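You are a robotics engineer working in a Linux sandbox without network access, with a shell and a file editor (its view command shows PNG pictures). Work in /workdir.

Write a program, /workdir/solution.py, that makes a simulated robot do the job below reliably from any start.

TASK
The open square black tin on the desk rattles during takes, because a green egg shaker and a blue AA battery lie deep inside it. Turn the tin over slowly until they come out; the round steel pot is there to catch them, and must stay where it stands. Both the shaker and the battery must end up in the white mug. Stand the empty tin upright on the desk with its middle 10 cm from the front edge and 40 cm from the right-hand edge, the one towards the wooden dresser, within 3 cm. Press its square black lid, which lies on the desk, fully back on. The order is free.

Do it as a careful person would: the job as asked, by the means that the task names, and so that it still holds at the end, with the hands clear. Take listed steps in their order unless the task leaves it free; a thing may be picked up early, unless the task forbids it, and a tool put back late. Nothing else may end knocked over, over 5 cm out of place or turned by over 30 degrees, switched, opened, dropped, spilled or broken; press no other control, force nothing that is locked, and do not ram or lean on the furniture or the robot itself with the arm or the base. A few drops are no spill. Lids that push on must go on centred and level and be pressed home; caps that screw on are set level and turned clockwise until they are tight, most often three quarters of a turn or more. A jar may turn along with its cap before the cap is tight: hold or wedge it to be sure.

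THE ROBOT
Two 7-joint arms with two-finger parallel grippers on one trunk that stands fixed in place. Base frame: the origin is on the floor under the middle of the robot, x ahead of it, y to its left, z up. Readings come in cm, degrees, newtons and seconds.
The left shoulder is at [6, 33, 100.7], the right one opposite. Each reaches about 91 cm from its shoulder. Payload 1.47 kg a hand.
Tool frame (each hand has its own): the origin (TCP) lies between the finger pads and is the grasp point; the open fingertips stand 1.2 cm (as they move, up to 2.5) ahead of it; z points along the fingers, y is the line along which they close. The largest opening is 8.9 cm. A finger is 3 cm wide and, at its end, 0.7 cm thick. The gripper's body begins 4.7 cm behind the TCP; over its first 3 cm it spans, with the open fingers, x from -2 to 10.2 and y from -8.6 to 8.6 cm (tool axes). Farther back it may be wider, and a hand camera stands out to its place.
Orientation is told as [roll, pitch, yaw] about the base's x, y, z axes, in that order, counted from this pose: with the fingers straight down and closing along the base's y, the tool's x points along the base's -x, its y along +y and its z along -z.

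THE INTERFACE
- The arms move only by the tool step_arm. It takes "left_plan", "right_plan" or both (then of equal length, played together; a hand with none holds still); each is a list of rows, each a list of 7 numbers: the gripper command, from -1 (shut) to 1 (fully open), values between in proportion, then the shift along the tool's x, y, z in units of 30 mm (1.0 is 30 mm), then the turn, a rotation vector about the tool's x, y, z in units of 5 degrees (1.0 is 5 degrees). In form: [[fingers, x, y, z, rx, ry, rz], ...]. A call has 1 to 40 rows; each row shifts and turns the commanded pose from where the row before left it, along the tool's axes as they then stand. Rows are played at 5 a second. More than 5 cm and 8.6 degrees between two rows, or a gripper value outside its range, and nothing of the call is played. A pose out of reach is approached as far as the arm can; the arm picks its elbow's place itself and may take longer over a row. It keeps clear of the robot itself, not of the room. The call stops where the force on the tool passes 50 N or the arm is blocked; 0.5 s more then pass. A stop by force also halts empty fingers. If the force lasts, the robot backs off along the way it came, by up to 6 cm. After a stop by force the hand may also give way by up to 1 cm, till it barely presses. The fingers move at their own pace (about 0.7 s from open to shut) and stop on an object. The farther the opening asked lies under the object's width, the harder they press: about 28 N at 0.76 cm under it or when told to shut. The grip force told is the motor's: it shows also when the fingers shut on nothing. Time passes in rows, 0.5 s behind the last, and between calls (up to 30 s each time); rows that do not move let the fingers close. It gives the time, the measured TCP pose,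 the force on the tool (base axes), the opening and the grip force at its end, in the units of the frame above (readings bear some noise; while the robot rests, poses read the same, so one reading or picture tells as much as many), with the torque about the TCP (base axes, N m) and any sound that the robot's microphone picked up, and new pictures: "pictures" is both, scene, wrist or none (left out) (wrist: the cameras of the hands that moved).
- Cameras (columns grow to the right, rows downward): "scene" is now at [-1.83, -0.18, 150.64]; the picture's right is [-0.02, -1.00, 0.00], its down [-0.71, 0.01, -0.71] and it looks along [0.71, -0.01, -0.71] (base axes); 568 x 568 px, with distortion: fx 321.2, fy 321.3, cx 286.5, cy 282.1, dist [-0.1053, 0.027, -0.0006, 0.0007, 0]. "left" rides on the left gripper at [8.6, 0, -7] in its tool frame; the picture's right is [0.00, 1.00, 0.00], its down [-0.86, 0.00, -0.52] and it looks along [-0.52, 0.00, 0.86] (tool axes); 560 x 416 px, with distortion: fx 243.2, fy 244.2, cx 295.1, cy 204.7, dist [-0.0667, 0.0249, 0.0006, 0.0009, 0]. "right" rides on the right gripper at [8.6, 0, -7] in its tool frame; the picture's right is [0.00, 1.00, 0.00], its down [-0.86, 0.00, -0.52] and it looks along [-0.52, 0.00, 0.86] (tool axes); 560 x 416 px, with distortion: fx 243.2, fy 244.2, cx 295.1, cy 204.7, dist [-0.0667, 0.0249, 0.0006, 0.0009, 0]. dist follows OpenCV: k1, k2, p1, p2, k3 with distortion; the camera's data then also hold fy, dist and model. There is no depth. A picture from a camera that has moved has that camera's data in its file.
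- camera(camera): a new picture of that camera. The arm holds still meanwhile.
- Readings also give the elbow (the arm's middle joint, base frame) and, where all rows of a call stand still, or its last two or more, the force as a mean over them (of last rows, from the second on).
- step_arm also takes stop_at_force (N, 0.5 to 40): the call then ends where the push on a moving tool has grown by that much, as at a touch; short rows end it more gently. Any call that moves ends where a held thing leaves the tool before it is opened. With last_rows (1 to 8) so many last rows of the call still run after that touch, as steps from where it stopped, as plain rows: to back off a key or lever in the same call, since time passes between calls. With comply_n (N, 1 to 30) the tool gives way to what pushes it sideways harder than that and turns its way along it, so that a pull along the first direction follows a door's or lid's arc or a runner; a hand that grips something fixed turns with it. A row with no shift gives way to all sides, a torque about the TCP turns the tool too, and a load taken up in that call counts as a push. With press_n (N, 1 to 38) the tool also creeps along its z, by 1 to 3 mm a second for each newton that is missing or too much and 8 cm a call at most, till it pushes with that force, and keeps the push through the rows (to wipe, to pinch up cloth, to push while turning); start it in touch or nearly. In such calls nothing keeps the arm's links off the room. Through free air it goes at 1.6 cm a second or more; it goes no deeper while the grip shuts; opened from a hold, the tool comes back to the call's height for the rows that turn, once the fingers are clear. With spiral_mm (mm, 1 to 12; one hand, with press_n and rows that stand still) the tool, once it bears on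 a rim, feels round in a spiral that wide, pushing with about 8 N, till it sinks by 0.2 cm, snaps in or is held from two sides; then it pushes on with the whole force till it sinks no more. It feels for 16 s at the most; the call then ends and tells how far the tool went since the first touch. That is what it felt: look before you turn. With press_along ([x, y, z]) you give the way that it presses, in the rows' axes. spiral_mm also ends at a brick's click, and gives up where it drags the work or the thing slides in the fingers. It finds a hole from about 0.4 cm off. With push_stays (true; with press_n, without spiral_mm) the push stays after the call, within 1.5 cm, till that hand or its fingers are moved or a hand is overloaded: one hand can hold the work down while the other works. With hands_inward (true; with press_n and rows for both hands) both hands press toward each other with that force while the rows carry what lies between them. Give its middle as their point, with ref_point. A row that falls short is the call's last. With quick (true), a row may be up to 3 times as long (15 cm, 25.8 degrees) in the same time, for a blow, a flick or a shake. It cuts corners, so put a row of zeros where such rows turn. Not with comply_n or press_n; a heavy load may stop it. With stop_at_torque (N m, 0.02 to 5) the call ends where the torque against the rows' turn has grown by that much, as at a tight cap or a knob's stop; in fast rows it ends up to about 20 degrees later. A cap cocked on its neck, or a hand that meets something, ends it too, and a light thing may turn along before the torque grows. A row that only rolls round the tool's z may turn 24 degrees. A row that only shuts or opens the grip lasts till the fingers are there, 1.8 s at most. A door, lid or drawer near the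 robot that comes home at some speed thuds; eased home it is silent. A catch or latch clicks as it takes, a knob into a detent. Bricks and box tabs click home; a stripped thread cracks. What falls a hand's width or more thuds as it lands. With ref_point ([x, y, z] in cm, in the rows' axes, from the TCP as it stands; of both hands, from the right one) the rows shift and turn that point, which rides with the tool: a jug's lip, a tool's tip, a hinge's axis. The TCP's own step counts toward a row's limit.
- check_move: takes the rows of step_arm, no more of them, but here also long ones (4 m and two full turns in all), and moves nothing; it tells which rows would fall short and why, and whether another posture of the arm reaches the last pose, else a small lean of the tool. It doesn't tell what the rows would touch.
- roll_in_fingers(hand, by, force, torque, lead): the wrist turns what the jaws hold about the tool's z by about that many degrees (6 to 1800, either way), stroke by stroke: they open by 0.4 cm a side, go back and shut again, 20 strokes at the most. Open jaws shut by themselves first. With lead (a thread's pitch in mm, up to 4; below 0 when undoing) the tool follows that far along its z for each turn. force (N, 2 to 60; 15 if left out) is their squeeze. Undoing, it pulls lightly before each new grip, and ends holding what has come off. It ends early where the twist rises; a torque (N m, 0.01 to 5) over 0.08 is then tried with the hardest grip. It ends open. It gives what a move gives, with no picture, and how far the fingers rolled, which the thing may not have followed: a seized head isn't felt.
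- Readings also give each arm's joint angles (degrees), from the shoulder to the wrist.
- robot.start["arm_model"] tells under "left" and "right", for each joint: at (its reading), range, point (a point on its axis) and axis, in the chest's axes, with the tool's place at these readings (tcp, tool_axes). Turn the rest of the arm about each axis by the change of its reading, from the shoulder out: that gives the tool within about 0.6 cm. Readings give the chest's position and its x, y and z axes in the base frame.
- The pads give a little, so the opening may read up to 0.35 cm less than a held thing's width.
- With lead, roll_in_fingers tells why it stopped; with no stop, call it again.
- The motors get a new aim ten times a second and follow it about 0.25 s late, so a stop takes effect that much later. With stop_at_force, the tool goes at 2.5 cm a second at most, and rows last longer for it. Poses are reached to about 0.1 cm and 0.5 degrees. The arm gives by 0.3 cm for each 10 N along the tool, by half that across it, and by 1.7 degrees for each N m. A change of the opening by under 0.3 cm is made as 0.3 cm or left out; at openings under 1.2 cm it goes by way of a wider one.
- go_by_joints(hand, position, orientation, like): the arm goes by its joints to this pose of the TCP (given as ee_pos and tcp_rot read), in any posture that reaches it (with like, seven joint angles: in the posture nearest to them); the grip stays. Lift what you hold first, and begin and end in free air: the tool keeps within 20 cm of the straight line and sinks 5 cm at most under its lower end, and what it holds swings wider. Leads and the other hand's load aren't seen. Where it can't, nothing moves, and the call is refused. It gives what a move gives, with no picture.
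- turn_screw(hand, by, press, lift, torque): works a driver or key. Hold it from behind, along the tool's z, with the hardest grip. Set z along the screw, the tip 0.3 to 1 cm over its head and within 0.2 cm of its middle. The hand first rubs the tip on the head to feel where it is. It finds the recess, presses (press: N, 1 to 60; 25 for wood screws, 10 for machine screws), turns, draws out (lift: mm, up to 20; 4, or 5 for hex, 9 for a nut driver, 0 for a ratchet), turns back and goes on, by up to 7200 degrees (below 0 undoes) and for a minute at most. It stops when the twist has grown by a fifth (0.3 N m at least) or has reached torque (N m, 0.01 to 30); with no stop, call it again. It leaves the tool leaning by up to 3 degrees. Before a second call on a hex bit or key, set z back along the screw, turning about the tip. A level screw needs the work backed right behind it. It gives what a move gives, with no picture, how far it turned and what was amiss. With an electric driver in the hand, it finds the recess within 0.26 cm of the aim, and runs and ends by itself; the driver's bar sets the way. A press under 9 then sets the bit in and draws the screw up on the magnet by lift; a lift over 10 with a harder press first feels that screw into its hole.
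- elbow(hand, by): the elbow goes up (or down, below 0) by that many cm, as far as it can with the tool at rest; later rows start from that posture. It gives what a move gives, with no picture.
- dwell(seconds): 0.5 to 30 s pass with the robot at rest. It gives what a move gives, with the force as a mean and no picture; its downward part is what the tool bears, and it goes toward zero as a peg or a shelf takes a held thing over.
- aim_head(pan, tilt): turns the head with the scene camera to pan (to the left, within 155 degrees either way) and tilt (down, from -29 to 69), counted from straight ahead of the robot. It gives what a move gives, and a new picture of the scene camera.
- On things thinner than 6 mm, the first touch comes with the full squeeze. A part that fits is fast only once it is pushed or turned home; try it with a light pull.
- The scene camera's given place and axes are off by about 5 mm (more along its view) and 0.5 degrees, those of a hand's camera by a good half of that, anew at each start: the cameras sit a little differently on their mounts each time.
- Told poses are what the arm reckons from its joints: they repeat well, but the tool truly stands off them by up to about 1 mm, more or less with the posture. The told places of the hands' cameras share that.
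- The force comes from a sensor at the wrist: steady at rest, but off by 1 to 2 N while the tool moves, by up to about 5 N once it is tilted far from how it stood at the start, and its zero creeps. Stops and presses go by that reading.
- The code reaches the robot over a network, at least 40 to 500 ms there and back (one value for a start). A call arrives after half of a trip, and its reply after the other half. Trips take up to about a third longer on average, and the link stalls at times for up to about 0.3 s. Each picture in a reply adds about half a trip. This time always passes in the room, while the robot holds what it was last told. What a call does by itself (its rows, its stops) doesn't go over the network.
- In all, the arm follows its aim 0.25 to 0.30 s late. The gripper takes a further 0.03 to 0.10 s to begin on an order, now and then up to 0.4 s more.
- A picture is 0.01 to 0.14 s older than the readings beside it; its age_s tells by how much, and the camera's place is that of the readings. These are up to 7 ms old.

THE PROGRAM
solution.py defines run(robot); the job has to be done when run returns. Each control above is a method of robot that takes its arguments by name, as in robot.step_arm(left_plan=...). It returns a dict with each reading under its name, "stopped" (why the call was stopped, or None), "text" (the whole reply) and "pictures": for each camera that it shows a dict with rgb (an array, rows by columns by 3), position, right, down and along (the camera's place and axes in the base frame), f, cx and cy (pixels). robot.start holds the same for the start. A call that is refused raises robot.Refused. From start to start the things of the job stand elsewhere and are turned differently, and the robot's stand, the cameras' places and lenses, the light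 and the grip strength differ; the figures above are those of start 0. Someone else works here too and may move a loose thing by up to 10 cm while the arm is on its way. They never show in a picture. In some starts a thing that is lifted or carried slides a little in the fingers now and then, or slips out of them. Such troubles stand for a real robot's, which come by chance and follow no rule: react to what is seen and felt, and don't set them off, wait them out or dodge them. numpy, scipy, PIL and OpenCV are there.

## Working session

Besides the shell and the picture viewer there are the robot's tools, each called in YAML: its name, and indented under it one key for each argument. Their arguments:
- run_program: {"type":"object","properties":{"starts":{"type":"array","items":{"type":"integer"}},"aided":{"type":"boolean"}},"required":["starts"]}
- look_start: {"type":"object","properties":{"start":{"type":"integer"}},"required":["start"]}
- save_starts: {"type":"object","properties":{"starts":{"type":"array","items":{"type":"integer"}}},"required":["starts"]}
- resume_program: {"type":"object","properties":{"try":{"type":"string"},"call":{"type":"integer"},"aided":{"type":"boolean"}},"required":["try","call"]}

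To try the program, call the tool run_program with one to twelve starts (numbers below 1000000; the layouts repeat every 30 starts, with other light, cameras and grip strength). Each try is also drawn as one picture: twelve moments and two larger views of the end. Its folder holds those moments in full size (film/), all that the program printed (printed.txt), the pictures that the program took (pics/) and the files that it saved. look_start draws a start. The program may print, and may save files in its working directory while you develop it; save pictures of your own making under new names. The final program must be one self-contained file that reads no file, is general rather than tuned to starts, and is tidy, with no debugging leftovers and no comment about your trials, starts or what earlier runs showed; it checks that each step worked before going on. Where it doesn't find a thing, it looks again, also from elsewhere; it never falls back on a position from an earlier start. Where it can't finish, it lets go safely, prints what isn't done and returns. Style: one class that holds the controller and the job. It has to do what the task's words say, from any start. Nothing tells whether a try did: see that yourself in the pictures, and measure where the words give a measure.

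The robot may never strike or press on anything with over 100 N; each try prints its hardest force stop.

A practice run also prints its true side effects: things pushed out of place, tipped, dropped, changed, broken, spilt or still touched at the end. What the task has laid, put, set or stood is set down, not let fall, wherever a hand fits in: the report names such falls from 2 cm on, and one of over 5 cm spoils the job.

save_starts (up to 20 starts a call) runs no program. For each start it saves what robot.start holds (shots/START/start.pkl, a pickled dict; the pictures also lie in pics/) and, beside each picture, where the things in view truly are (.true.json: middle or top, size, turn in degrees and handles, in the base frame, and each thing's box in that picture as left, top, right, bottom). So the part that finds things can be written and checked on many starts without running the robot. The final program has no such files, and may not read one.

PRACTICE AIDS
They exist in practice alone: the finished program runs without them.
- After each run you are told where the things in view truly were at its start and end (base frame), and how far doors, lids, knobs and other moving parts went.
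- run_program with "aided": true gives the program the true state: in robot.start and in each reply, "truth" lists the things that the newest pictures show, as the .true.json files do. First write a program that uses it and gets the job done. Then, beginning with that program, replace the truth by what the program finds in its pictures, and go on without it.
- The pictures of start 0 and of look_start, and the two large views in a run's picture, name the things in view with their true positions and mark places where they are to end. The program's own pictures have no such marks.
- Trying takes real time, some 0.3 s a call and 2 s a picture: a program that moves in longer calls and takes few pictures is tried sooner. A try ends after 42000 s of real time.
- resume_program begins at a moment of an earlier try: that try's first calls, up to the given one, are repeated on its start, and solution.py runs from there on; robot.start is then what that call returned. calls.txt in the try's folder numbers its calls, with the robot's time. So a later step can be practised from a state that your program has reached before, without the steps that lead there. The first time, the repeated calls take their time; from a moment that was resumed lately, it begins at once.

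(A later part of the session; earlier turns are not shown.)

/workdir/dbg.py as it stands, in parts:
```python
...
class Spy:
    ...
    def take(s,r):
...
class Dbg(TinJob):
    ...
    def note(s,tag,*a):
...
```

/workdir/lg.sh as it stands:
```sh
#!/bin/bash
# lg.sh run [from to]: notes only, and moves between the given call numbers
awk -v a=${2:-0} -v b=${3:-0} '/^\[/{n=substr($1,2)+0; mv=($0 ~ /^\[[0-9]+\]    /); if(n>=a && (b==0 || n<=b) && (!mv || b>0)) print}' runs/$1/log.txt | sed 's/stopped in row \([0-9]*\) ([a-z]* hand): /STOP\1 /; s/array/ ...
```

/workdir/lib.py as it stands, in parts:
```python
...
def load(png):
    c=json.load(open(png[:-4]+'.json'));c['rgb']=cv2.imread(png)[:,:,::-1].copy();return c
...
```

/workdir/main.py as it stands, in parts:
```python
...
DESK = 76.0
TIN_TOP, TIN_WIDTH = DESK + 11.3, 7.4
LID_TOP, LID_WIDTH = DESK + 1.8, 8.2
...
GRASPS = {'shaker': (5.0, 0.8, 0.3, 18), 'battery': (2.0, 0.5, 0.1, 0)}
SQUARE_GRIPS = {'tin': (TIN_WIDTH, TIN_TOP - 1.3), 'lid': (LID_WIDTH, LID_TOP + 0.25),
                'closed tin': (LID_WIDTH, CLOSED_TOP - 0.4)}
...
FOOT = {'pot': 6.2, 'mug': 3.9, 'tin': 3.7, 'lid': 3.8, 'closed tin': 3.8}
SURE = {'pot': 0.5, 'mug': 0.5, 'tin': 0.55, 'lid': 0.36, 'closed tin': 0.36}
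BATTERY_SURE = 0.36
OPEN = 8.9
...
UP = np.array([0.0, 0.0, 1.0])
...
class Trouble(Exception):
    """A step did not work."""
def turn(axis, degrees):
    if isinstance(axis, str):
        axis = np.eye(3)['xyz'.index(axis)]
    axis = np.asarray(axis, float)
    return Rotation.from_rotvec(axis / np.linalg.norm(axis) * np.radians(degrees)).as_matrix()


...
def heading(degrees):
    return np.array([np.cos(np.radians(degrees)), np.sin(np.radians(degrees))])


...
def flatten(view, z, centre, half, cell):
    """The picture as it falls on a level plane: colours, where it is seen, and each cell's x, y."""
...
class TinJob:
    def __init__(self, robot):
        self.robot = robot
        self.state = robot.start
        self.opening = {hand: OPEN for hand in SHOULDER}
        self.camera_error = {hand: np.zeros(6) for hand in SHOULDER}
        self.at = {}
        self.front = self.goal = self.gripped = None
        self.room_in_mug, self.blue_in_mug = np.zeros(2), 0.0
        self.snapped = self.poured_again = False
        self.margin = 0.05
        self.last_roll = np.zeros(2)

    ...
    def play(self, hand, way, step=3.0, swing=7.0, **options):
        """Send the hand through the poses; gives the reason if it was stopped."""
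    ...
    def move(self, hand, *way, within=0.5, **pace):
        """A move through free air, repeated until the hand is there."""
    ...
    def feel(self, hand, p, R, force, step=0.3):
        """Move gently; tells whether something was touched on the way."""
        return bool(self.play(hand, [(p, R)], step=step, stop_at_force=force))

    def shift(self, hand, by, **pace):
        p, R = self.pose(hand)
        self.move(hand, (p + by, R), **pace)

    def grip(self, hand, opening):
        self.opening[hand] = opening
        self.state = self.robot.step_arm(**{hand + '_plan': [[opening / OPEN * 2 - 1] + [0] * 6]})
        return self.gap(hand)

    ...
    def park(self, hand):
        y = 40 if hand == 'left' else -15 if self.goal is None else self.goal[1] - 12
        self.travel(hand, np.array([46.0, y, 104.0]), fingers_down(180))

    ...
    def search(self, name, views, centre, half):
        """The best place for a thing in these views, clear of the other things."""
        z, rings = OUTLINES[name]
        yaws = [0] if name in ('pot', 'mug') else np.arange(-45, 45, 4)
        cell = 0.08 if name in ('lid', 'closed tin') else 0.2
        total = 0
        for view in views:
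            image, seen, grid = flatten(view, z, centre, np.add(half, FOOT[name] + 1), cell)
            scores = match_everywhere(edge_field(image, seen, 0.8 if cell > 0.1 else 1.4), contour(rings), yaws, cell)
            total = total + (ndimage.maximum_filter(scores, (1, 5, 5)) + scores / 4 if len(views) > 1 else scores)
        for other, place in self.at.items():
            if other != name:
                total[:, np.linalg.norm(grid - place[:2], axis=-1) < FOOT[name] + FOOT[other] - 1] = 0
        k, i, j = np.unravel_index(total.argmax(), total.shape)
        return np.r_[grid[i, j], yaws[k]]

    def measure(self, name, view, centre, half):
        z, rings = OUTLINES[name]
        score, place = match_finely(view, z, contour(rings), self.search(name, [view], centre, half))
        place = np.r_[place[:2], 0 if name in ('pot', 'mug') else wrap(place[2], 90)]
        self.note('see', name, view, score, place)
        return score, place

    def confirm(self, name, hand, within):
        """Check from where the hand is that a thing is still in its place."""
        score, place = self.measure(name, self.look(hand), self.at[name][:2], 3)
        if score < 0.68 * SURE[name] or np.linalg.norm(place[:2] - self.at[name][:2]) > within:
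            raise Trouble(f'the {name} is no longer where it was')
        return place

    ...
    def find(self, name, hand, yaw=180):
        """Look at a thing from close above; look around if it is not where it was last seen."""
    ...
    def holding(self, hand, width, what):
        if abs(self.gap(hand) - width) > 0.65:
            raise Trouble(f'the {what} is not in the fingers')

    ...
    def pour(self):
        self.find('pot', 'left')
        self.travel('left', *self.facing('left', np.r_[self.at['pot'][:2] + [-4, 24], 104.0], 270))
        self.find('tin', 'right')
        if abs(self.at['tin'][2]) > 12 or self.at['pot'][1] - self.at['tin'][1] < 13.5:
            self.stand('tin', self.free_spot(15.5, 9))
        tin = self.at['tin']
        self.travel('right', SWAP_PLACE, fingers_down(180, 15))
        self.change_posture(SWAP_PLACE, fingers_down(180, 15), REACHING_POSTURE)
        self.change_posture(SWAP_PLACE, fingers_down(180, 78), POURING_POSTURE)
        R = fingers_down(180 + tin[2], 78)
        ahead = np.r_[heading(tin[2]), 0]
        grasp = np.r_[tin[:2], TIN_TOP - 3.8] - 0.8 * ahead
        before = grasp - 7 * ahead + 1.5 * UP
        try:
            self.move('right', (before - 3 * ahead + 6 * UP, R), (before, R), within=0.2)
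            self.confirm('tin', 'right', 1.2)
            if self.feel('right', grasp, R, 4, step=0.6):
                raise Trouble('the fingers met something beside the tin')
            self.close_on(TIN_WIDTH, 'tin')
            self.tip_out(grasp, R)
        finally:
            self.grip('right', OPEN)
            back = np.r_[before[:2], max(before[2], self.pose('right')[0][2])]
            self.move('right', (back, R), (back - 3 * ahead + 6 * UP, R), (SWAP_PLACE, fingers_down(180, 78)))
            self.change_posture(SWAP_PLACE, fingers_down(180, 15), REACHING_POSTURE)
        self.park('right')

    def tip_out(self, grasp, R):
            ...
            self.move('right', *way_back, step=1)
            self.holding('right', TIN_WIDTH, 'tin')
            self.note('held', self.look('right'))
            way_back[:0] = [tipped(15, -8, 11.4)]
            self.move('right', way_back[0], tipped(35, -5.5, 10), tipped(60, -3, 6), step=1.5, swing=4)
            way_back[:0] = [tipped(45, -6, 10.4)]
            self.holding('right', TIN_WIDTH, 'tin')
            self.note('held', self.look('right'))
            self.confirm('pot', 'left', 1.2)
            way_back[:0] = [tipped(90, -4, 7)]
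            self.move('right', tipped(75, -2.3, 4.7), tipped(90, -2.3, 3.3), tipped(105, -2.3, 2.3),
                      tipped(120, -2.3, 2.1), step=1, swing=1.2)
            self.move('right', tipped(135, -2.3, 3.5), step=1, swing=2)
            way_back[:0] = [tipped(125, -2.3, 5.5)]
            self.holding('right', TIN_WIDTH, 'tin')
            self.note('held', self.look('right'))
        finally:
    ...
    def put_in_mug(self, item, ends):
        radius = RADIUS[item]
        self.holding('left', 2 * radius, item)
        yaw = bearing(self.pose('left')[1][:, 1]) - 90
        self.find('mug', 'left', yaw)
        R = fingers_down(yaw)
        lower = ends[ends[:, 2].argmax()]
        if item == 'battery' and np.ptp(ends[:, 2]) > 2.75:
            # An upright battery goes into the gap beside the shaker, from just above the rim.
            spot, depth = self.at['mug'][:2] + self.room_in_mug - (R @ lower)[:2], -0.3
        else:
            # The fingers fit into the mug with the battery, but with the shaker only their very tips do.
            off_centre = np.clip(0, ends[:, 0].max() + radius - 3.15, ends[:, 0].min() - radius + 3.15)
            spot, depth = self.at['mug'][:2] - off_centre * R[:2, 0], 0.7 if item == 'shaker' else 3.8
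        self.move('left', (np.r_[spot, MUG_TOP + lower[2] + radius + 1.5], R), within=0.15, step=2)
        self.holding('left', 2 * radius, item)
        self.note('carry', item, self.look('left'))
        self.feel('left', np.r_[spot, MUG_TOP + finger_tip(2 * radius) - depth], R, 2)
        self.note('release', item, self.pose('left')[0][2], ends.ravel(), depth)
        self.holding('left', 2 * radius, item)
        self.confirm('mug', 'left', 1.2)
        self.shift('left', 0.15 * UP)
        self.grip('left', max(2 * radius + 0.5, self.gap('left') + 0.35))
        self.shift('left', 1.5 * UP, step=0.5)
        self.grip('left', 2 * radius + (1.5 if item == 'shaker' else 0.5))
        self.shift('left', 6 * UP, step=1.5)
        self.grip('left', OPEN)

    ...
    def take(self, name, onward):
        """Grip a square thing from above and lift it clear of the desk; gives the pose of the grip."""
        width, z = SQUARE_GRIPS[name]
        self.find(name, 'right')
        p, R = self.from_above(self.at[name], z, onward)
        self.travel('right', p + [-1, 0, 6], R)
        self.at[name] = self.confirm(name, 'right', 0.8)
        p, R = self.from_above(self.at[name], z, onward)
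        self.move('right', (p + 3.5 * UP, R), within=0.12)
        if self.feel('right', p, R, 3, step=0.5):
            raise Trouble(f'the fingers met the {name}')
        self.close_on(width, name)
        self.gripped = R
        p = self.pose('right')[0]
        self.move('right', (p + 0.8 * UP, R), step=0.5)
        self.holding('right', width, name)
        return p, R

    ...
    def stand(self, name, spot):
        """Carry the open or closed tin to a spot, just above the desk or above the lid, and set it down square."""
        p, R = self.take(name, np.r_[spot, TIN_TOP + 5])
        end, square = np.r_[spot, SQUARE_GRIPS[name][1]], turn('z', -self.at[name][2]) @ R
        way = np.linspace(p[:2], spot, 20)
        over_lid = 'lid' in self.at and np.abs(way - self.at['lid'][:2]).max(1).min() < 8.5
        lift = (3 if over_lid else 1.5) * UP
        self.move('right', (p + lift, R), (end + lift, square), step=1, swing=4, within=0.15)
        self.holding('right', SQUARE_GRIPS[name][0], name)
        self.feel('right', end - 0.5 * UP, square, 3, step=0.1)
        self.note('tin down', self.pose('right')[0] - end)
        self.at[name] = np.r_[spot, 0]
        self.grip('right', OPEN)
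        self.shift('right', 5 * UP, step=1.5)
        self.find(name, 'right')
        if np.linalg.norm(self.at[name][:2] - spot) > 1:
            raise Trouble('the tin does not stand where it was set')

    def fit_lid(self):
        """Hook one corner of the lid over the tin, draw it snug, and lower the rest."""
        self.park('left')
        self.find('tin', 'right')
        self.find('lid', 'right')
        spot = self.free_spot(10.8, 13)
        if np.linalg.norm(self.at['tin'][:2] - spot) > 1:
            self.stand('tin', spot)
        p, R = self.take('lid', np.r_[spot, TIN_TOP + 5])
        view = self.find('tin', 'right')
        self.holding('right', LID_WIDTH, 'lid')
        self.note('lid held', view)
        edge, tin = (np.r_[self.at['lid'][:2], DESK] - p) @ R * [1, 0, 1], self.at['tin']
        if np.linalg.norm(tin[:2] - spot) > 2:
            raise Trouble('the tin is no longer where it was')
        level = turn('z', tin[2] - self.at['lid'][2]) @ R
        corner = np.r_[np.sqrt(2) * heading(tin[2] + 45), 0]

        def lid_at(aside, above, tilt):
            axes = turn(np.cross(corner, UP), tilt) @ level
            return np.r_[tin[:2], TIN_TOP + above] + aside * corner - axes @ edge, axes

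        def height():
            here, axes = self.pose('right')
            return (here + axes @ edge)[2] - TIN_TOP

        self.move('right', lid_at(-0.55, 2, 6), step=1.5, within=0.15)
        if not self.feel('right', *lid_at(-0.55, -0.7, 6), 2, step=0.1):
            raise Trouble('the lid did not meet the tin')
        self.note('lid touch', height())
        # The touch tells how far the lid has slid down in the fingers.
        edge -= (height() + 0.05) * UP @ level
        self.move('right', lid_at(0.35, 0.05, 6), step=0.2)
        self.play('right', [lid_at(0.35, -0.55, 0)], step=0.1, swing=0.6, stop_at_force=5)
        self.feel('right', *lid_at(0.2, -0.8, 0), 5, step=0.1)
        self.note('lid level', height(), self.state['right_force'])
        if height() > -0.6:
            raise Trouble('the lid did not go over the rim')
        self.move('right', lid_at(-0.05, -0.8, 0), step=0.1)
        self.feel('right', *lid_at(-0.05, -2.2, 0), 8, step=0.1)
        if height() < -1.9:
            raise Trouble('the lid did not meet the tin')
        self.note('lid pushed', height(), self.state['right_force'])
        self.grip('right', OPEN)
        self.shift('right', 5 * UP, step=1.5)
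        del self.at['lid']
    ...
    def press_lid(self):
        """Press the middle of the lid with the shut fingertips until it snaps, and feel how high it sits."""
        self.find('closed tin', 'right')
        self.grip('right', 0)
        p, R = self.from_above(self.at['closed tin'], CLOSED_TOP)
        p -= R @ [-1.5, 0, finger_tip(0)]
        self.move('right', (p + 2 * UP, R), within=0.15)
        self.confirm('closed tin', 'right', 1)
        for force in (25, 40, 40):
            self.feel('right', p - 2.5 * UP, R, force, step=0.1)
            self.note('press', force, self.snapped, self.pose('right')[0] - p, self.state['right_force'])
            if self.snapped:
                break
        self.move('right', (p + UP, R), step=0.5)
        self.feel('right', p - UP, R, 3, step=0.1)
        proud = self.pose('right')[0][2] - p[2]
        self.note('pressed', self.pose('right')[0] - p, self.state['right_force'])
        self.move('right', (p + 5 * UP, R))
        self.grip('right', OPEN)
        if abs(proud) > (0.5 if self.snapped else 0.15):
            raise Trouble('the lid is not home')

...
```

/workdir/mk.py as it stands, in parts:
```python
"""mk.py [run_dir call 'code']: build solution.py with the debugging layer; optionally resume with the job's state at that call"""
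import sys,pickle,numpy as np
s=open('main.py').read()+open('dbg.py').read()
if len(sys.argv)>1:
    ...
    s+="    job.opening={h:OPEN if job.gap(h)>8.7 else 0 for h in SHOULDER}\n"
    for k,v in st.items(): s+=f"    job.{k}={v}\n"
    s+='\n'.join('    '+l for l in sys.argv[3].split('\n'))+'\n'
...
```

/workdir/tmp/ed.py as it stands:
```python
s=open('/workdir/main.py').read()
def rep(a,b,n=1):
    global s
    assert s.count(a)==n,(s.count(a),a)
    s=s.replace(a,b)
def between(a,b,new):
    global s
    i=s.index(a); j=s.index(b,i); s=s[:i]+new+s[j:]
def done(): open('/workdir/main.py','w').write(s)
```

```bash
cd /workdir && cat > tmp/t8.py <<'E'
import sys,pickle; sys.path.insert(0,'/workdir')
import numpy as np, main as M
np.set_printoptions(precision=2,suppress=True,linewidth=200)
class J(M.TinJob):
    def __init__(s): s.at={}
j=J(); H=[];Rl=[];N=[]
for r in sys.argv[1:]:
  D=pickle.load(open(f'{r}/data.pkl','rb'))
  for a,b in zip(D,D[1:]):
    if a['tag']=='carry' and b['tag']=='see mug':
        mug=a['at']['mug'][:2]
        for d,O in((a,H),(b,Rl)):
            s,p=j.measure('mug',d['views'][0],mug,3); O.append((s,np.linalg.norm(p[:2]-mug)))
        for k in range(0,360,60):
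            c=mug+6*M.heading(k); s,p=j.measure('mug',b['views'][0],c,3); N.append((s,np.linalg.norm(p[:2]-c)))
H,Rl,N=map(np.array,(H,Rl,N))
print('hover',np.sort(H[:,0]),H[:,1].max()); print('release',np.sort(Rl[:,0]),Rl[:,1].max()); print('null',np.percentile(N[:,0],[50,90,99,100]),np.sort(N[N[:,1]<1.2,0]),len(N))
E
python tmp/t8.py runs/023* runs/020* runs/019*
```

```text
hover [0.39 0.42 0.43 0.44 0.44 0.45 0.46 0.46 0.48 0.48 0.49 0.49 0.49 0.5  0.5  0.51 0.51 0.51 0.52 0.52 0.52 0.53 0.53 0.54 0.55 0.55 0.55 0.55 0.56 0.56 0.58 0.58 0.58 0.59 0.59] 0.31920620931246496
release [0.4  0.41 0.41 0.42 0.42 0.42 0.44 0.44 0.44 0.44 0.45 0.45 0.45 0.45 0.46 0.46 0.47 0.47 0.47 0.49 0.49 0.5  0.5  0.51 0.52 0.54 0.54 0.54 0.55 0.55 0.56 0.56 0.56 0.58 0.6 ] 0.6168550246520558
null [0.47 0.56 0.6  0.6 ] [0.2] 210
```

```bash
cd /workdir && python - <<'E'
exec(open('tmp/ed.py').read())
rep("0.68 * SURE[name]","0.55 * SURE[name]")
rep("""        for force in (25, 40, 40):
            self.feel('right', p - 2.5 * UP, R, force, step=0.1)
""","""        for force in ({'stop_at_force': 25}, {'stop_at_force': 40}, {}):
            self.play('right', [(p - 2.5 * UP, R)], step=0.1, **force)
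""")
rep("self.note('press', force, self","self.note('press', force.get('stop_at_force'), self")
done()
E
cat >> dbg.py <<'E'
def shove(job,name,by,yaw=0):
    old=job.at[name].copy(); spot=old[:2]+by
    p,R=job.take(name,np.r_[spot,TIN_TOP]); end=np.r_[spot,p[2]]; R2=turn('z',yaw)@R
    job.move('right',(end+.8*UP,R2),step=1); job.feel('right',end-.5*UP,R2,3,step=.1); job.grip('right',OPEN); job.shift('right',5*UP,step=1.5)
    job.at[name]=old; job.park('right'); job.note('shoved',name,job.robot.near); job.robot.near=(99,0)
E
for s in 25 26; do W=100 ./lg.sh 023_start$s | grep -A2 "tin down"; done; python mk.py 023_start25 148 "job.robot.start=dict(job.robot.start)
shove(job,'lid',[-2,-9.8])
for s in (job.fit_lid,job.press_lid,job.settle_tin): job.note('result',job.attempt(s))"; grep -n arm_model dbg.py | cut -c1-120
```

```text
[146] tin down [0.04 0.02 0.03]
[150] see tin 0.75 err [ 0. -0.01 0.01]
[152] see lid 0.64 err [0.38 0.03 0.06]
[174] tin down [-0.02 0.02 0.03]
[178] see tin 0.76 err [ 0.17 0.02 -0.02]
[180] see lid 0.66 err [ 0.1 0.02 -0.01]
39:        m=s.start['arm_model']['right'] if 'arm_model' in s.start else None
```

```bash
cd /workdir && python - <<'E'
s=open('mk.py').read()
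s=s.replace("    for k,v in st.items()","""    import json
    S0=pickle.load(open(f"shots/{int(sys.argv[1].split('start')[1])%30}/start.pkl",'rb'))
    am=json.loads(json.dumps(S0['arm_model'],default=lambda o:o.tolist())); tc=pickle.load(open(f'runs/{sys.argv[1]}/data.pkl','rb'))[0]['at'] or D[3]['at']
    s+=f"    job.robot.start={{'arm_model':{am}}}\\n    job.robot.T.setdefault('acoustic guitar d string tuning peg',{{'centre':{[float(tc['tin'][0]-24.1),float(tc['tin'][1]-28.3),112.4]}}})\\n"
    for k,v in st.items()""")
open('mk.py','w').write(s)
E
python mk.py 023_start25 150 "shove(job,'lid',[-2,-9.8])
for s in (job.fit_lid,job.press_lid,job.settle_tin): job.note('result',job.attempt(s))"; tail -9 solution.py | cut -c1-200
```

```text
    job.robot.T.update({'tea tin': {'name': 'tea tin', 'centre': [66.3, -3.0, 81.6], 'size': [7.4, 7.4, 11.3], 'yaw': -90.0, 'tilt': 0, 'foot_top_z': [76.0, 87.3], 'free': True, 'n': 150}, 'cleaning t
    job.opening={h:OPEN if job.gap(h)>8.7 else 0 for h in SHOULDER}
    job.robot.start={'arm_model':{'left': {'at': [46.39, -18.39, -9.87, 108.22, -3.07, 89.9, -142.91], 'range': [[-175.0, 175.0], [-116.0, 118.0], [-175.0, 175.0], [-3.0, 181.0], [-175.0, 175.0], [-95
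    job.robot.T.setdefault('acoustic guitar d string tuning peg',{'centre':[43.1, -35.1, 112.4]})
    job.camera_error={'left':np.array([-0.06997721304446222, -0.03660651677284368, -0.4053038669439544, 0.015304746863017017, -0.06551825258106828, 0.0008267957828169147]),'right':np.array([0.28048363
    job.front=56.25
    job.goal=np.array([66.25, -3.0])
    shove(job,'lid',[-2,-9.8])
    for s in (job.fit_lid,job.press_lid,job.settle_tin): job.note('result',job.attempt(s))
```

resume_program:
  try: "023_start25"
  call: 150
  aided: true

```text
start 25: the program ran to its end; ended at 397 s after 52 calls; force stops 0; side effects: none; picture: runs/024_start25/film.png
truly, at the start (base frame, cm): tea tin middle [67.0, -7.0, 81.6], turned -90.0 degrees; cleaning tank middle [61.1, 14.1, 79.8], turned 11.0 degrees; desk top top [64.5, 13.5, 76.0], turned -90.0 degrees; mug middle [60.8, 28.3, 80.7], turned -6.0 degrees; acoustic guitar d string tuning peg middle [42.9, -35.3, 112.4], turned to 0.0 degrees (shut -720.0, open 720.0); acoustic guitar a string tuning peg middle [41.9, -34.9, 108.4], turned to 0.0 degrees (shut -720.0, open 720.0); acoustic guitar low e tuning peg middle [41.0, -34.4, 104.5], turned to 0.0 degrees (shut -720.0, open 720.0); acoustic guitar g string tuning peg middle [38.5, -45.8, 112.3], turned to -0.0 degrees (shut -720.0, open 720.0); acoustic guitar b string tuning peg middle [37.5, -45.3, 108.4], turned to -0.0 degrees (shut -720.0, open 720.0); acoustic guitar high e tuning peg middle [36.6, -44.9, 104.4], turned to -0.0 degrees (shut -720.0, open 720.0)
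truly, at the end (base frame, cm): tea tin middle [66.3, -3.1, 81.6], turned -90.0 degrees; cleaning tank middle [61.1, 14.2, 79.8], turned 11.0 degrees; desk top top [64.5, 13.5, 76.0], turned -90.0 degrees; mug middle [60.7, 28.3, 80.7], turned -8.0 degrees; lid middle [66.3, -3.1, 86.7], turned -90.0 degrees; fader controller play button middle [81.1, -4.0, 79.8], slid to -0.0 (shut 0.0, open 0.2); fader controller rewind button middle [81.8, -0.6, 79.9], slid to -0.0 (shut 0.0, open 0.2); click fader middle [80.5, 5.9, 80.2], slid to -0.0 (shut 0.0, open 10.0); fader controller record button middle [82.2, -7.1, 79.9], slid to -0.0 (shut 0.0, open 0.2); fader controller stop button middle [85.7, -2.5, 80.3], slid to -0.0 (shut 0.0, open 0.2); fader controller marker button middle [85.8, -6.2, 80.3], slid to -0.0 (shut 0.0, open 0.2); master fader middle [87.8, 3.7, 80.9], slid to 7.2 (shut 0.0, open 10.0); echo fader middle [86.4, 8.6, 80.8], slid to 6.0 (shut 0.0, open 10.0); bass fader middle [84.8, 13.4, 80.7], slid to 4.5 (shut 0.0, open 10.0); drums fader middle [87.3, 11.1, 80.9], slid to 7.0 (shut 0.0, open 10.0); keys fader middle [85.2, 15.9, 80.7], slid to 5.0 (shut 0.0, open 10.0)
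truly, parts that move: acoustic guitar d string tuning peg turns from -720 (shut) to 720 (open) degrees: 0 at the start, 0 to 0 on the way, 0 at the end; acoustic guitar a string tuning peg turns from -720 (shut) to 720 (open) degrees: 0 at the start, 0 to 0 on the way, 0 at the end; acoustic guitar low e tuning peg turns from -720 (shut) to 720 (open) degrees: 0 at the start, 0 to 0 on the way, 0 at the end; acoustic guitar g string tuning peg turns from -720 (shut) to 720 (open) degrees: -0 at the start, -0 to -0 on the way, -0 at the end; acoustic guitar b string tuning peg turns from -720 (shut) to 720 (open) degrees: -0 at the start, -0 to -0 on the way, -0 at the end; acoustic guitar high e tuning peg turns from -720 (shut) to 720 (open) degrees: -0 at the start, -0 to -0 on the way, -0 at the end; fader controller new button slides from 0 (shut) to 2 (open) mm: -0 at the start, -0 to -0 on the way, -0 at the end; keys fader slides from 0 (shut) to 100 (open) mm: 50 at the start, 50 to 50 on the way, 50 at the end
```

```bash
cd /workdir && W=130 ./lg.sh 024_start25
```

```text
[152] see lid 0.64 err [ 0.16 0.03 -0.06]
[154] see lid 0.62 err [ 0.11 0.06 -0.01]
[164] shoved lid (18.0, 163)
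[167] see tin 0.77 err [ 0.04 -0.01 0. ]
[169] see lid 0.7 err [-0.04 -0.01 -0.14]
[171] see lid 0.69 err [ 0.03 0.12 -0.62]
[173] see lid 0.66 err [ 0.39 0.07 -0.45]
[175] see lid 0.63 err [ 0.08 0.02 -0.27]
[181] see tin 0.81 err [ 0.07 -0.02 0. ]
[181] lid held lid (([-0.27, -0.02, 1.1 ]), 13, 0) [-6.2 0.2 0. ]
[183] lid touch -0.05
[186] lid level -0.81 [0.0, 0.0, -0.2]
[188] lid pushed -1.35 [-0.1, -0.3, 0.3]
[190] result True
[192] see closed tin 0.57 err [ 0.02 -0.03 -0. ]
[195] see closed tin 0.45 err [ 0.48 0.03 -0.7 ]
[196] press 25 True [0.1 0.06 0. ] [-1.4, -0.6, 1.6]
[198] pressed [-0.02 -0.06 -0.01] [0.1, -0.1, 0.3]
[200] result True
[202] see closed tin 0.54 err [ 0.05 -0. -0. ]
[202] result True
[202] guitar (18.6, 174)
```

```bash
cd /workdir && python - <<'E'
import pickle,glob,numpy as np
np.set_printoptions(precision=2,suppress=True,linewidth=200)
far=[];near=[];tin=[]
for r in sorted(glob.glob('runs/01[89]*')+glob.glob('runs/02*')):
    D=pickle.load(open(r+'/data.pkl','rb'))
    for i,d in enumerate(D):
        if d['tag']=='see lid' and 'lid' in d['truth']:
            e=d['place'][:2]-d['truth']['lid']['centre'][:2]
            (near if d['pose']['right'][0][2]<88 else far).append(e)
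        if d['tag']=='lid held': tin.append(D[i-1]['place'][:2]-d['truth']['tea tin']['centre'][:2]-near[-1])
for a in (far,near,tin): a=np.array(a); print(np.sort(a[:,0]),np.sort(a[:,1])[[0,-1]])
E
python mk.py 023_start26 178 "shove(job,'lid',[-4,7],0)
shove(job,'tin',[3,1],20)
for s in (job.fit_lid,job.press_lid,job.settle_tin): job.note('result',job.attempt(s))"
```

```text
[-22.24 -19.12 -18.46 -18.32 -15.05 -14.81 -14.79 -14.62 -14.4   -1.64  -1.57  -1.48  -0.73  -0.73  -0.72  -0.66  -0.55  -0.52  -0.52  -0.37  -0.37  -0.37  -0.36  -0.35  -0.34  -0.04  -0.02  -0.01
  -0.01  -0.01  -0.     0.     0.01   0.01   0.01   0.02   0.03   0.03   0.03   0.03   0.05   0.05   0.05   0.05   0.06   0.07   0.07   0.08   0.08   0.08   0.09   0.1    0.1    0.1    0.1    0.1
   0.11   0.11   0.11   0.12   0.12   0.13   0.15   0.15   0.16   0.16   0.17   0.18   0.19   0.19   0.19   0.2    0.23   0.24   0.36   0.38   0.39   0.44   6.52  20.9   20.9   20.92  20.94] [-13.43  55.92]
[-0.02 -0.02  0.    0.    0.02  0.02  0.03  0.03  0.03  0.04  0.04  0.05  0.05  0.06  0.06  0.06  0.08  0.09  0.11  0.11  0.11  0.13  0.13  0.13  0.15  0.16] [-0.14  0.1 ]
[-0.08 -0.06 -0.06 -0.04 -0.04 -0.03 -0.02 -0.02 -0.01 -0.01 -0.01 -0.01 -0.01 -0.    0.    0.    0.01  0.02  0.02  0.03  0.03  0.03  0.04  0.07  0.09] [-0.1   0.12]
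```

resume_program:
  try: "023_start26"
  call: 178
  aided: true

```text
start 26: the program ran to its end; ended at 509 s after 100 calls; force stops 0; side effects: none; picture: runs/025_start26/film.png
truly, at the start (base frame, cm): tea tin middle [62.0, -12.0, 81.6], turned -90.0 degrees; cleaning tank middle [57.4, 6.9, 79.8], turned -134.0 degrees; desk top top [59.5, 8.5, 76.0], turned -90.0 degrees; mug middle [56.2, 25.4, 80.7], turned 117.0 degrees; acoustic guitar a string tuning peg middle [36.9, -39.9, 108.4], turned to 0.0 degrees (shut -720.0, open 720.0); acoustic guitar low e tuning peg middle [36.0, -39.4, 104.5], turned to 0.0 degrees (shut -720.0, open 720.0); acoustic guitar d string tuning peg middle [37.9, -40.3, 112.4], turned to 0.0 degrees (shut -720.0, open 720.0); acoustic guitar b string tuning peg middle [32.5, -50.3, 108.4], turned to -0.0 degrees (shut -720.0, open 720.0); acoustic guitar high e tuning peg middle [31.6, -49.9, 104.4], turned to -0.0 degrees (shut -720.0, open 720.0); acoustic guitar g string tuning peg middle [33.5, -50.8, 112.3], turned to -0.0 degrees (shut -720.0, open 720.0); lid middle [63.0, -24.0, 76.9], turned -90.0 degrees
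truly, at the end (base frame, cm): tea tin middle [60.8, -8.3, 81.6], turned -89.0 degrees; cleaning tank middle [57.4, 7.0, 79.8], turned -134.0 degrees; desk top top [59.5, 8.5, 76.0], turned -90.0 degrees; mug middle [56.2, 25.4, 80.7], turned 116.0 degrees; lid middle [60.8, -8.3, 86.7], turned -90.0 degrees; fader controller play button middle [76.1, -8.9, 79.8], slid to -0.0 (shut 0.0, open 0.2); fader controller rewind button middle [76.8, -5.6, 79.9], slid to -0.0 (shut 0.0, open 0.2); click fader middle [75.5, 0.9, 80.2], slid to -0.0 (shut 0.0, open 10.0); fader controller record button middle [77.2, -12.1, 79.9], slid to -0.0 (shut 0.0, open 0.2); fader controller stop button middle [80.7, -7.5, 80.3], slid to -0.0 (shut 0.0, open 0.2); fader controller marker button middle [80.8, -11.2, 80.3], slid to -0.0 (shut 0.0, open 0.2); master fader middle [82.8, -1.3, 80.9], slid to 7.2 (shut 0.0, open 10.0); echo fader middle [81.4, 3.6, 80.8], slid to 6.0 (shut 0.0, open 10.0); bass fader middle [79.8, 8.4, 80.7], slid to 4.5 (shut 0.0, open 10.0); drums fader middle [82.3, 6.1, 80.9], slid to 7.0 (shut 0.0, open 10.0); keys fader middle [80.2, 10.9, 80.7], slid to 5.0 (shut 0.0, open 10.0)
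truly, parts that move: acoustic guitar a string tuning peg turns from -720 (shut) to 720 (open) degrees: 0 at the start, 0 to 0 on the way, 0 at the end; acoustic guitar low e tuning peg turns from -720 (shut) to 720 (open) degrees: 0 at the start, 0 to 0 on the way, 0 at the end; acoustic guitar d string tuning peg turns from -720 (shut) to 720 (open) degrees: 0 at the start, 0 to 0 on the way, 0 at the end; acoustic guitar b string tuning peg turns from -720 (shut) to 720 (open) degrees: -0 at the start, -0 to -0 on the way, -0 at the end; acoustic guitar high e tuning peg turns from -720 (shut) to 720 (open) degrees: -0 at the start, -0 to -0 on the way, -0 at the end; acoustic guitar g string tuning peg turns from -720 (shut) to 720 (open) degrees: -0 at the start, -0 to -0 on the way, -0 at the end; fader controller new button slides from 0 (shut) to 2 (open) mm: -0 at the start, -0 to -0 on the way, -0 at the end; fader controller loop button slides from 0 (shut) to 2 (open) mm: -0 at the start, -0 to -0 on the way, -0 at the end
```

```bash
cd /workdir && W=130 ./lg.sh 025_start26
```

```text
[180] see lid 0.67 err [ 0.11 0.04 -0.54]
[182] see lid 0.6 err [ 0.14 -0.02 -1.23]
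[191] shoved lid (21.3, 181)
[193] see tin 0.79 err [ 0.08 0.07 -0.36]
[195] see tin 0.78 err [ 0.08 0.04 -0.57]
[199] see tin 0.76 err [ 0.09 0.1 -0.1 ]
[208] shoved tin (23.4, 208)
[211] see tin 0.75 err [ 0.09 0.07 -0.08]
[213] see tin 0.74 err [ 0.14 0.12 -0.29]
[215] see lid 0.52 err [ 0.2 0.08 -1.83]
[217] see lid 0.68 err [ 0.17 0.03 -0. ]
[219] see tin 0.73 err [ 0.12 0.12 -0.52]
[221] see tin 0.73 err [ 0.12 0.13 -0.11]
[228] tin down [ 0.02 0.1 -0.07]
[232] see tin 0.76 err [0.08 0.03 0.01]
[234] see lid 0.67 err [ 0.14 0.09 -0.94]
[236] see lid 0.6 err [ 0.19 0.12 -1.63]
[242] see tin 0.79 err [ 0.09 -0. -0.03]
[242] lid held lid (([-0.33, 0.03, 1.15]), 12, 0) [-6.4 0.1 1. ]
[244] lid touch -0.03
[247] lid level -0.8 [0.6, 0.7, 0.0]
[249] lid pushed -1.37 [0.3, -0.2, 0.2]
[251] result True
[253] see closed tin 0.54 err [ 0.06 0.05 -0.04]
[256] see closed tin 0.41 err [ 0.57 0.14 -0.14]
[257] press 25 True [ 0.1 0.09 -0.04] [0.4, -0.8, 1.0]
[259] pressed [-0.03 -0.03 -0.03] [1.0, -0.6, 0.2]
[261] result True
[263] see closed tin 0.54 err [ 0.1 0.1 -1.38]
[265] see closed tin 0.55 err [ 0.1 0.07 -1. ]
[267] see closed tin 0.52 err [ 0.49 0.1 -1. ]
[274] tin down [-0.04 -0.05 0.07]
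[278] see closed tin 0.57 err [ 0.06 0.06 -0.13]
[278] result True
[278] guitar (26.1, 214)
```

```bash
cd /workdir && cat > tmp/t9.py <<'E'
import sys,pickle,glob; sys.path.insert(0,'/workdir')
import numpy as np, main as M, cv2
np.set_printoptions(precision=2,suppress=True,linewidth=200)
seen=set(); far=[]
for r in sorted(glob.glob('runs/01[4-9]*')+glob.glob('runs/02*')):
  try: D=pickle.load(open(f'{r}/data.pkl','rb'))
  except: continue
  for d in D:
    if d['tag']=='see lid' and 'lid' in d['truth'] and np.linalg.norm(d['place'][:2]-d['truth']['lid']['centre'][:2])>1: far.append(r[5:])
  k=r.split('start')[1]
  E=[d for d in D if d['tag']=='item shaker' and 'egg shaker' in d['truth']]
  if not E or k in seen: continue
  seen.add(k); d=E[0]; c=np.array(d['truth']['egg shaker']['centre'][:2]); pot=d['at']['pot'][:2]; a=[];b_=[]
  for v in d['views']:
    im,s,g=M.flatten(v,78.5,pot,7,0.06); R,G,B=np.moveaxis(cv2.GaussianBlur(im,(0,0),1.5),-1,0)
    gr=(G-np.maximum(R,(R+B)/2))/(G+10); e=np.linalg.norm(g-c,axis=-1); p=np.linalg.norm(g-pot,axis=-1)
    a+=list(gr[e<1.7]); b_+=list(gr[(e>3.5)&(p<6)])
  print(k,np.percentile(a,[5,50]),np.percentile(b_,[50,99]),end=' | ')
print(set(far))
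E
python tmp/t9.py
```

```text
19 [0.03 0.22] [-0.14  0.  ] | 3 [0.05 0.22] [-0.16 -0.01] | 7 [0.06 0.27] [-0.19 -0.01] | 6 [0.08 0.2 ] [-0.15  0.  ] | 8 [0.08 0.26] [-0.17 -0.  ] | 9 [0.1  0.28] [-0.15  0.  ] | 10 [0.03 0.25] [-0.16  0.  ] | 11 [0.06 0.23] [-0.14  0.01] | 12 [0.06 0.23] [-0.13 -0.01] | 5 [0.08 0.22] [-0.19 -0.04] | 13 [0.08 0.25] [-0.23 -0.08] | 14 [0.08 0.26] [-0.16  0.  ] | 15 [-0.02  0.23] [-0.19  0.  ] | 16 [0.06 0.28] [-0.18 -0.  ] | 17 [0.1  0.25] [-0.18 -0.01] | 18 [-0.03  0.21] [-0.18 -0.  ] | 20 [-0.01  0.22] [-0.22 -0.  ] | 21 [0.05 0.23] [-0.17 -0.03] | 22 [-0.04  0.19] [-0.18 -0.  ] | 23 [0.04 0.25] [-0.15 -0.  ] | 24 [0.04 0.2 ] [-0.16  0.01] | 25 [0.03 0.24] [-0.21 -0.02] | 26 [0.02 0.2 ] [-0.16 -0.02] | 27 [-0.   0.3] [-0.17  0.  ] | 28 [0.12 0.23] [-0.16 -0.  ] | 29 [0.14 0.27] [-0.17  0.  ] | {'014_start7', '018_start11', '018_start6'}
```

```bash
cd /workdir && W=110 ./lg.sh 018_start11 | grep -E "survey|see lid|MOVED|TROUBLE"; W=110 ./lg.sh 018_start6 | grep -E "survey|see lid|MOVED|TROUBLE" | head -30; for r in runs/019* runs/020* runs/023*; do W=140 ./lg.sh ${r:5} | grep -E "survey"; done; grep -h "see closed" runs/019*/log.txt runs/02*/log.txt | awk '{print $5}' | sort | tr '\n' ' '
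```

```text
[6] survey err [0. 0.5] [-0.13 0.59] [0.2 0.2] [-15.2 13.4]
[148] see lid 0.26 err [-18.32 4.94 -41.35]
[150] see lid 0.37 err [-14.81 -0.99 -0.11]
[152] see lid 0.23 err [-22.24 -6.43 -30.47]
[154] see lid 0.36 err [-14.79 12.7 4.6 ]
[156] see lid 0.25 err [-19.12 15.92 -0.01]
[158] see lid 0.33 err [-15.05 -6.68 -3.57]
[160] see lid 0.24 err [-14.62 -13.43 -5.43]
[162] see lid 0.51 err [0.01 0.29 0.97]
[164] see lid 0.62 err [ 0.11 0.15 -0.22]
[166] see lid 0.59 err [-0.02 0.04 0. ]
[6] survey err [0. 0.] [-0.02 -0.02] [-0.2 -0.2] [-1. 40.8]
[225] TROUBLE the battery could not be taken out of the pot
[288] MOVED tea tin [72.1, -12.1, 81.6] -90.0 -> [76.2, -7.1, 81.6] -87.0 0 seen 287
[289] TROUBLE the tin is no longer where it was
[316] see lid 0.2 err [ 6.52 53.93 0.27]
[318] see lid 0.22 err [-0.55 50.17 0. ]
[320] see lid 0.3 err [-0.73 41.78 0.8 ]
[322] see lid 0.21 err [-0.37 39.53 2.98]
[324] see lid 0.21 err [ -1.64 38.56 -15.98]
[326] see lid 0.25 err [20.9 55.92 20.69]
[326] TROUBLE the lid was not found
[334] see lid 0.21 err [-0.35 37.15 -2.32]
[336] see lid 0.22 err [-14.4 37.52 -28.38]
[338] see lid 0.28 err [-0.66 39.62 5.27]
[340] see lid 0.19 err [-18.46 27.25 0.83]
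[342] see lid 0.25 err [20.9 55.9 19.97]
[342] TROUBLE the lid was not found
[350] see lid 0.21 err [-0.37 37.01 -2.52]
[352] see lid 0.23 err [-0.52 50.02 -0.43]
[354] see lid 0.31 err [-0.73 41.74 1. ]
[356] see lid 0.19 err [-0.36 39.56 2.32]
[358] see lid 0.21 err [ -1.48 38.51 -15.41]
[360] see lid 0.25 err [20.92 55.86 18.97]
[360] TROUBLE the lid was not found
[368] see lid 0.2 err [-0.37 37.15 -1.07]
[370] see lid 0.23 err [-0.52 50.17 0.85]
[372] see lid 0.3 err [-0.72 41.8 1.33]
[374] see lid 0.2 err [-0.34 38.38 1.01]
[376] see lid 0.21 err [ -1.57 38.53 -16.85]
[378] see lid 0.25 err [20.94 55.86 19.1 ]
[6] survey err [ 0.1 -0.2] [0.2 0.1] [ 0. -0.2] [-0.28 -0.6 ]
[6] survey err [0.4 0.2] [0.24 0.62] [0.4 0. ] [ 0.12 -0.24]
[6] survey err [0.2 0.2] [0.41 0.08] [0. 0.] [-0.04 0.08]
[6] survey err [0.2 0.1] [0.38 0.32] [0.4 0. ] [-0.04 -0.24]
[6] survey err [ 0.1 -0. ] [-0.04 0.09] [0.4 0.2] [0.04 0.44]
[6] survey err [0. 0.] [-0.02 -0.02] [0.2 0. ] [-0.16 -0.4 ]
[6] survey err [0.2 0.2] [0.35 0.37] [0.2 0.2] [ 0. -0.28]
[6] survey err [ 0.3 -0.3] [ 0.4 -0.1] [ 0.4 -0.4] [-0.2 -0.16]
[6] survey err [ 0.1 -0.2] [ 0.2 -0.3] [0. 0.6] [-0.36 0.44]
[6] survey err [ 0.2 -0.1] [0.42 0.12] [0. 0.8] [-0.36 0.8 ]
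[6] survey err [0.1 0.2] [0.22 0.34] [-0.2 0.2] [-0.16 0.2 ]
[6] survey err [0.2 0.2] [0.31 0.56] [0. 0.2] [0.04 0.2 ]
[6] survey err [-0.1 0. ] [0.19 0.2 ] [ 0.6 -0.4] [-0.08 -0.4 ]
[6] survey err [ 0.3 -0.1] [0.29 0.29] [0.2 0.2] [-0.4 0.28]
[6] survey err [0. 0.3] [0.15 0.7 ] [0.4 0.2] [-0.2 0.04]
[6] survey err [0.4 0.1] [0.27 0.1 ] [0.4 0. ] [-0.2 -0.48]
[6] survey err [-0.1 -0.2] [-0.22 -0.15] [-0.2 0. ] [-0.48 -0.32]
[6] survey err [ 0.4 -0.1] [0.09 0.44] [ 0. -0.2] [-0.04 0.6 ]
0.39 0.4 0.4 0.41 0.41 0.41 0.42 0.42 0.43 0.43 0.44 0.44 0.44 0.44 0.44 0.45 0.45 0.45 0.46 0.46 0.46 0.46 0.47 0.48 0.48 0.48 0.48 0.49 0.5 0.5 0.5 0.51 0.52 0.52 0.52 0.52 0.53 0.53 0.54 0.54 0.54 0.55 0.55 0.55 0.55 0.55 0.56 0.56 0.56 0.57 0.57 0.57 0.57 0.57 0.57 0.59 0.6 0.6 0.61 0.63 
```

```bash
cd /workdir && cp main.py tmp/main_v4.py && python - <<'E'
exec(open('tmp/ed.py').read())
rep("'lid': 0.36, 'closed tin': 0.36}","'lid': 0.41, 'closed tin': 0.33}")
rep("(LID_WIDTH, LID_TOP + 0.25)","(LID_WIDTH, LID_TOP + 0.12)")
rep("self.confirm(name, 'right', 0.8)","self.confirm(name, 'right')")
rep("self.confirm('tin', 'right', 1.2)","self.confirm('tin', 'right')")
rep("self.confirm('pot', 'left', 1.2)","self.confirm('pot', 'left')")
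rep("self.confirm('mug', 'left', 1.2)","self.confirm('mug', 'left')")
rep("self.confirm('closed tin', 'right', 1)","self.confirm('closed tin', 'right')")
rep("def confirm(self, name, hand, within):","def confirm(self, name, hand):")
rep("self.at[name][:2]) > within:","self.at[name][:2]) > 1.2:")
rep("        self.front = self.goal = self.gripped = None\n","        self.front = 0.0\n        self.goal = self.gripped = None\n")
rep("""        for other, place in self.at.items():
            if other != name:""","""        total[:, grid[..., 0] < self.front] = 0
        for other, place in self.at.items():
            if other != name:""")
between("        view = self.find('tin', 'right')\n        self.holding('right', LID_WIDTH","        level = turn(","""        edge, tin = (np.r_[self.at['lid'][:2], DESK] - p) @ R * [1, 0, 1], self.at['tin']
""")
rep("""        self.move('right', lid_at(-0.55, 2, 6), step=1.5, within=0.15)
        if not self.feel('right', *lid_at(-0.55, -0.7, 6), 2, step=0.1):
            raise Trouble('the lid did not meet the tin')
""","""        over_tin = lid_at(-0.55, 1.6, 6)
        self.move('right', (np.r_[p[:2], over_tin[0][2]], R), over_tin, step=1.5, within=0.15)
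        if not self.feel('right', *lid_at(-0.55, -0.7, 6), 2, step=0.1):
            raise Trouble('the lid did not meet the tin')
        self.holding('right', LID_WIDTH, 'lid')
""")
rep("""        if height() > -0.6:
""","""        self.holding('right', LID_WIDTH, 'lid')
        if height() > -0.6:
""")
rep("""        self.shift('right', 5 * UP, step=1.5)
        del self.at['lid']""","""        self.play('right', [lid_at(-0.05, 4, 0)], step=1.5)
        del self.at['lid']""")
done()
E
python mk.py; sed -n '/def take/,/def press_lid/p' main.py
```

```text
    def take(self, name, onward):
        """Grip a square thing from above and lift it clear of the desk; gives the pose of the grip."""
        width, z = SQUARE_GRIPS[name]
        self.find(name, 'right')
        p, R = self.from_above(self.at[name], z, onward)
        self.travel('right', p + [-1, 0, 6], R)
        self.at[name] = self.confirm(name, 'right')
        p, R = self.from_above(self.at[name], z, onward)
        self.move('right', (p + 3.5 * UP, R), within=0.12)
        if self.feel('right', p, R, 3, step=0.5):
            raise Trouble(f'the fingers met the {name}')
        self.close_on(width, name)
        self.gripped = R
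        p = self.pose('right')[0]
        self.move('right', (p + 0.8 * UP, R), step=0.5)
        self.holding('right', width, name)
        return p, R

    def free_spot(self, from_pot, from_lid):
        """The spot along the desk that is nearest to the tin's goal and this far from the pot and the lid."""
        for along in sorted(np.arange(-22, 6, 0.5), key=abs):
            y = self.goal[1] + along
            if self.at['pot'][1] - y > from_pot and abs(self.at['lid'][1] - y) > from_lid:
                return np.array([self.goal[0], y])
        raise Trouble('there is no room for the tin')

    def stand(self, name, spot):
        """Carry the open or closed tin to a spot, just above the desk or above the lid, and set it down square."""
        p, R = self.take(name, np.r_[spot, TIN_TOP + 5])
        end, square = np.r_[spot, SQUARE_GRIPS[name][1]], turn('z', -self.at[name][2]) @ R
        way = np.linspace(p[:2], spot, 20)
        over_lid = 'lid' in self.at and np.abs(way - self.at['lid'][:2]).max(1).min() < 8.5
        lift = (3 if over_lid else 1.5) * UP
        self.move('right', (p + lift, R), (end + lift, square), step=1, swing=4, within=0.15)
        self.holding('right', SQUARE_GRIPS[name][0], name)
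        self.feel('right', end - 0.5 * UP, square, 3, step=0.1)
        self.note('tin down', self.pose('right')[0] - end)
        self.at[name] = np.r_[spot, 0]
        self.grip('right', OPEN)
        self.shift('right', 5 * UP, step=1.5)
        self.find(name, 'right')
        if np.linalg.norm(self.at[name][:2] - spot) > 1:
            raise Trouble('the tin does not stand where it was set')

    def fit_lid(self):
        """Hook one corner of the lid over the tin, draw it snug, and lower the rest."""
        self.park('left')
        self.find('tin', 'right')
        self.find('lid', 'right')
        spot = self.free_spot(10.8, 13)
        if np.linalg.norm(self.at['tin'][:2] - spot) > 1:
            self.stand('tin', spot)
        p, R = self.take('lid', np.r_[spot, TIN_TOP + 5])
        edge, tin = (np.r_[self.at['lid'][:2], DESK] - p) @ R * [1, 0, 1], self.at['tin']
        level = turn('z', tin[2] - self.at['lid'][2]) @ R
        corner = np.r_[np.sqrt(2) * heading(tin[2] + 45), 0]

        def lid_at(aside, above, tilt):
            axes = turn(np.cross(corner, UP), tilt) @ level
            return np.r_[tin[:2], TIN_TOP + above] + aside * corner - axes @ edge, axes

        def height():
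            here, axes = self.pose('right')
            return (here + axes @ edge)[2] - TIN_TOP

        over_tin = lid_at(-0.55, 1.6, 6)
        self.move('right', (np.r_[p[:2], over_tin[0][2]], R), over_tin, step=1.5, within=0.15)
        if not self.feel('right', *lid_at(-0.55, -0.7, 6), 2, step=0.1):
            raise Trouble('the lid did not meet the tin')
        self.holding('right', LID_WIDTH, 'lid')
        self.note('lid touch', height())
        # The touch tells how far the lid has slid down in the fingers.
        edge -= (height() + 0.05) * UP @ level
        self.move('right', lid_at(0.35, 0.05, 6), step=0.2)
        self.play('right', [lid_at(0.35, -0.55, 0)], step=0.1, swing=0.6, stop_at_force=5)
        self.feel('right', *lid_at(0.2, -0.8, 0), 5, step=0.1)
        self.note('lid level', height(), self.state['right_force'])
        self.holding('right', LID_WIDTH, 'lid')
        if height() > -0.6:
            raise Trouble('the lid did not go over the rim')
        self.move('right', lid_at(-0.05, -0.8, 0), step=0.1)
        self.feel('right', *lid_at(-0.05, -2.2, 0), 8, step=0.1)
        if height() < -1.9:
            raise Trouble('the lid did not meet the tin')
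        self.note('lid pushed', height(), self.state['right_force'])
        self.grip('right', OPEN)
        self.play('right', [lid_at(-0.05, 4, 0)], step=1.5)
        del self.at['lid']
        self.at['closed tin'] = self.at.pop('tin')

    def press_lid(self):
```

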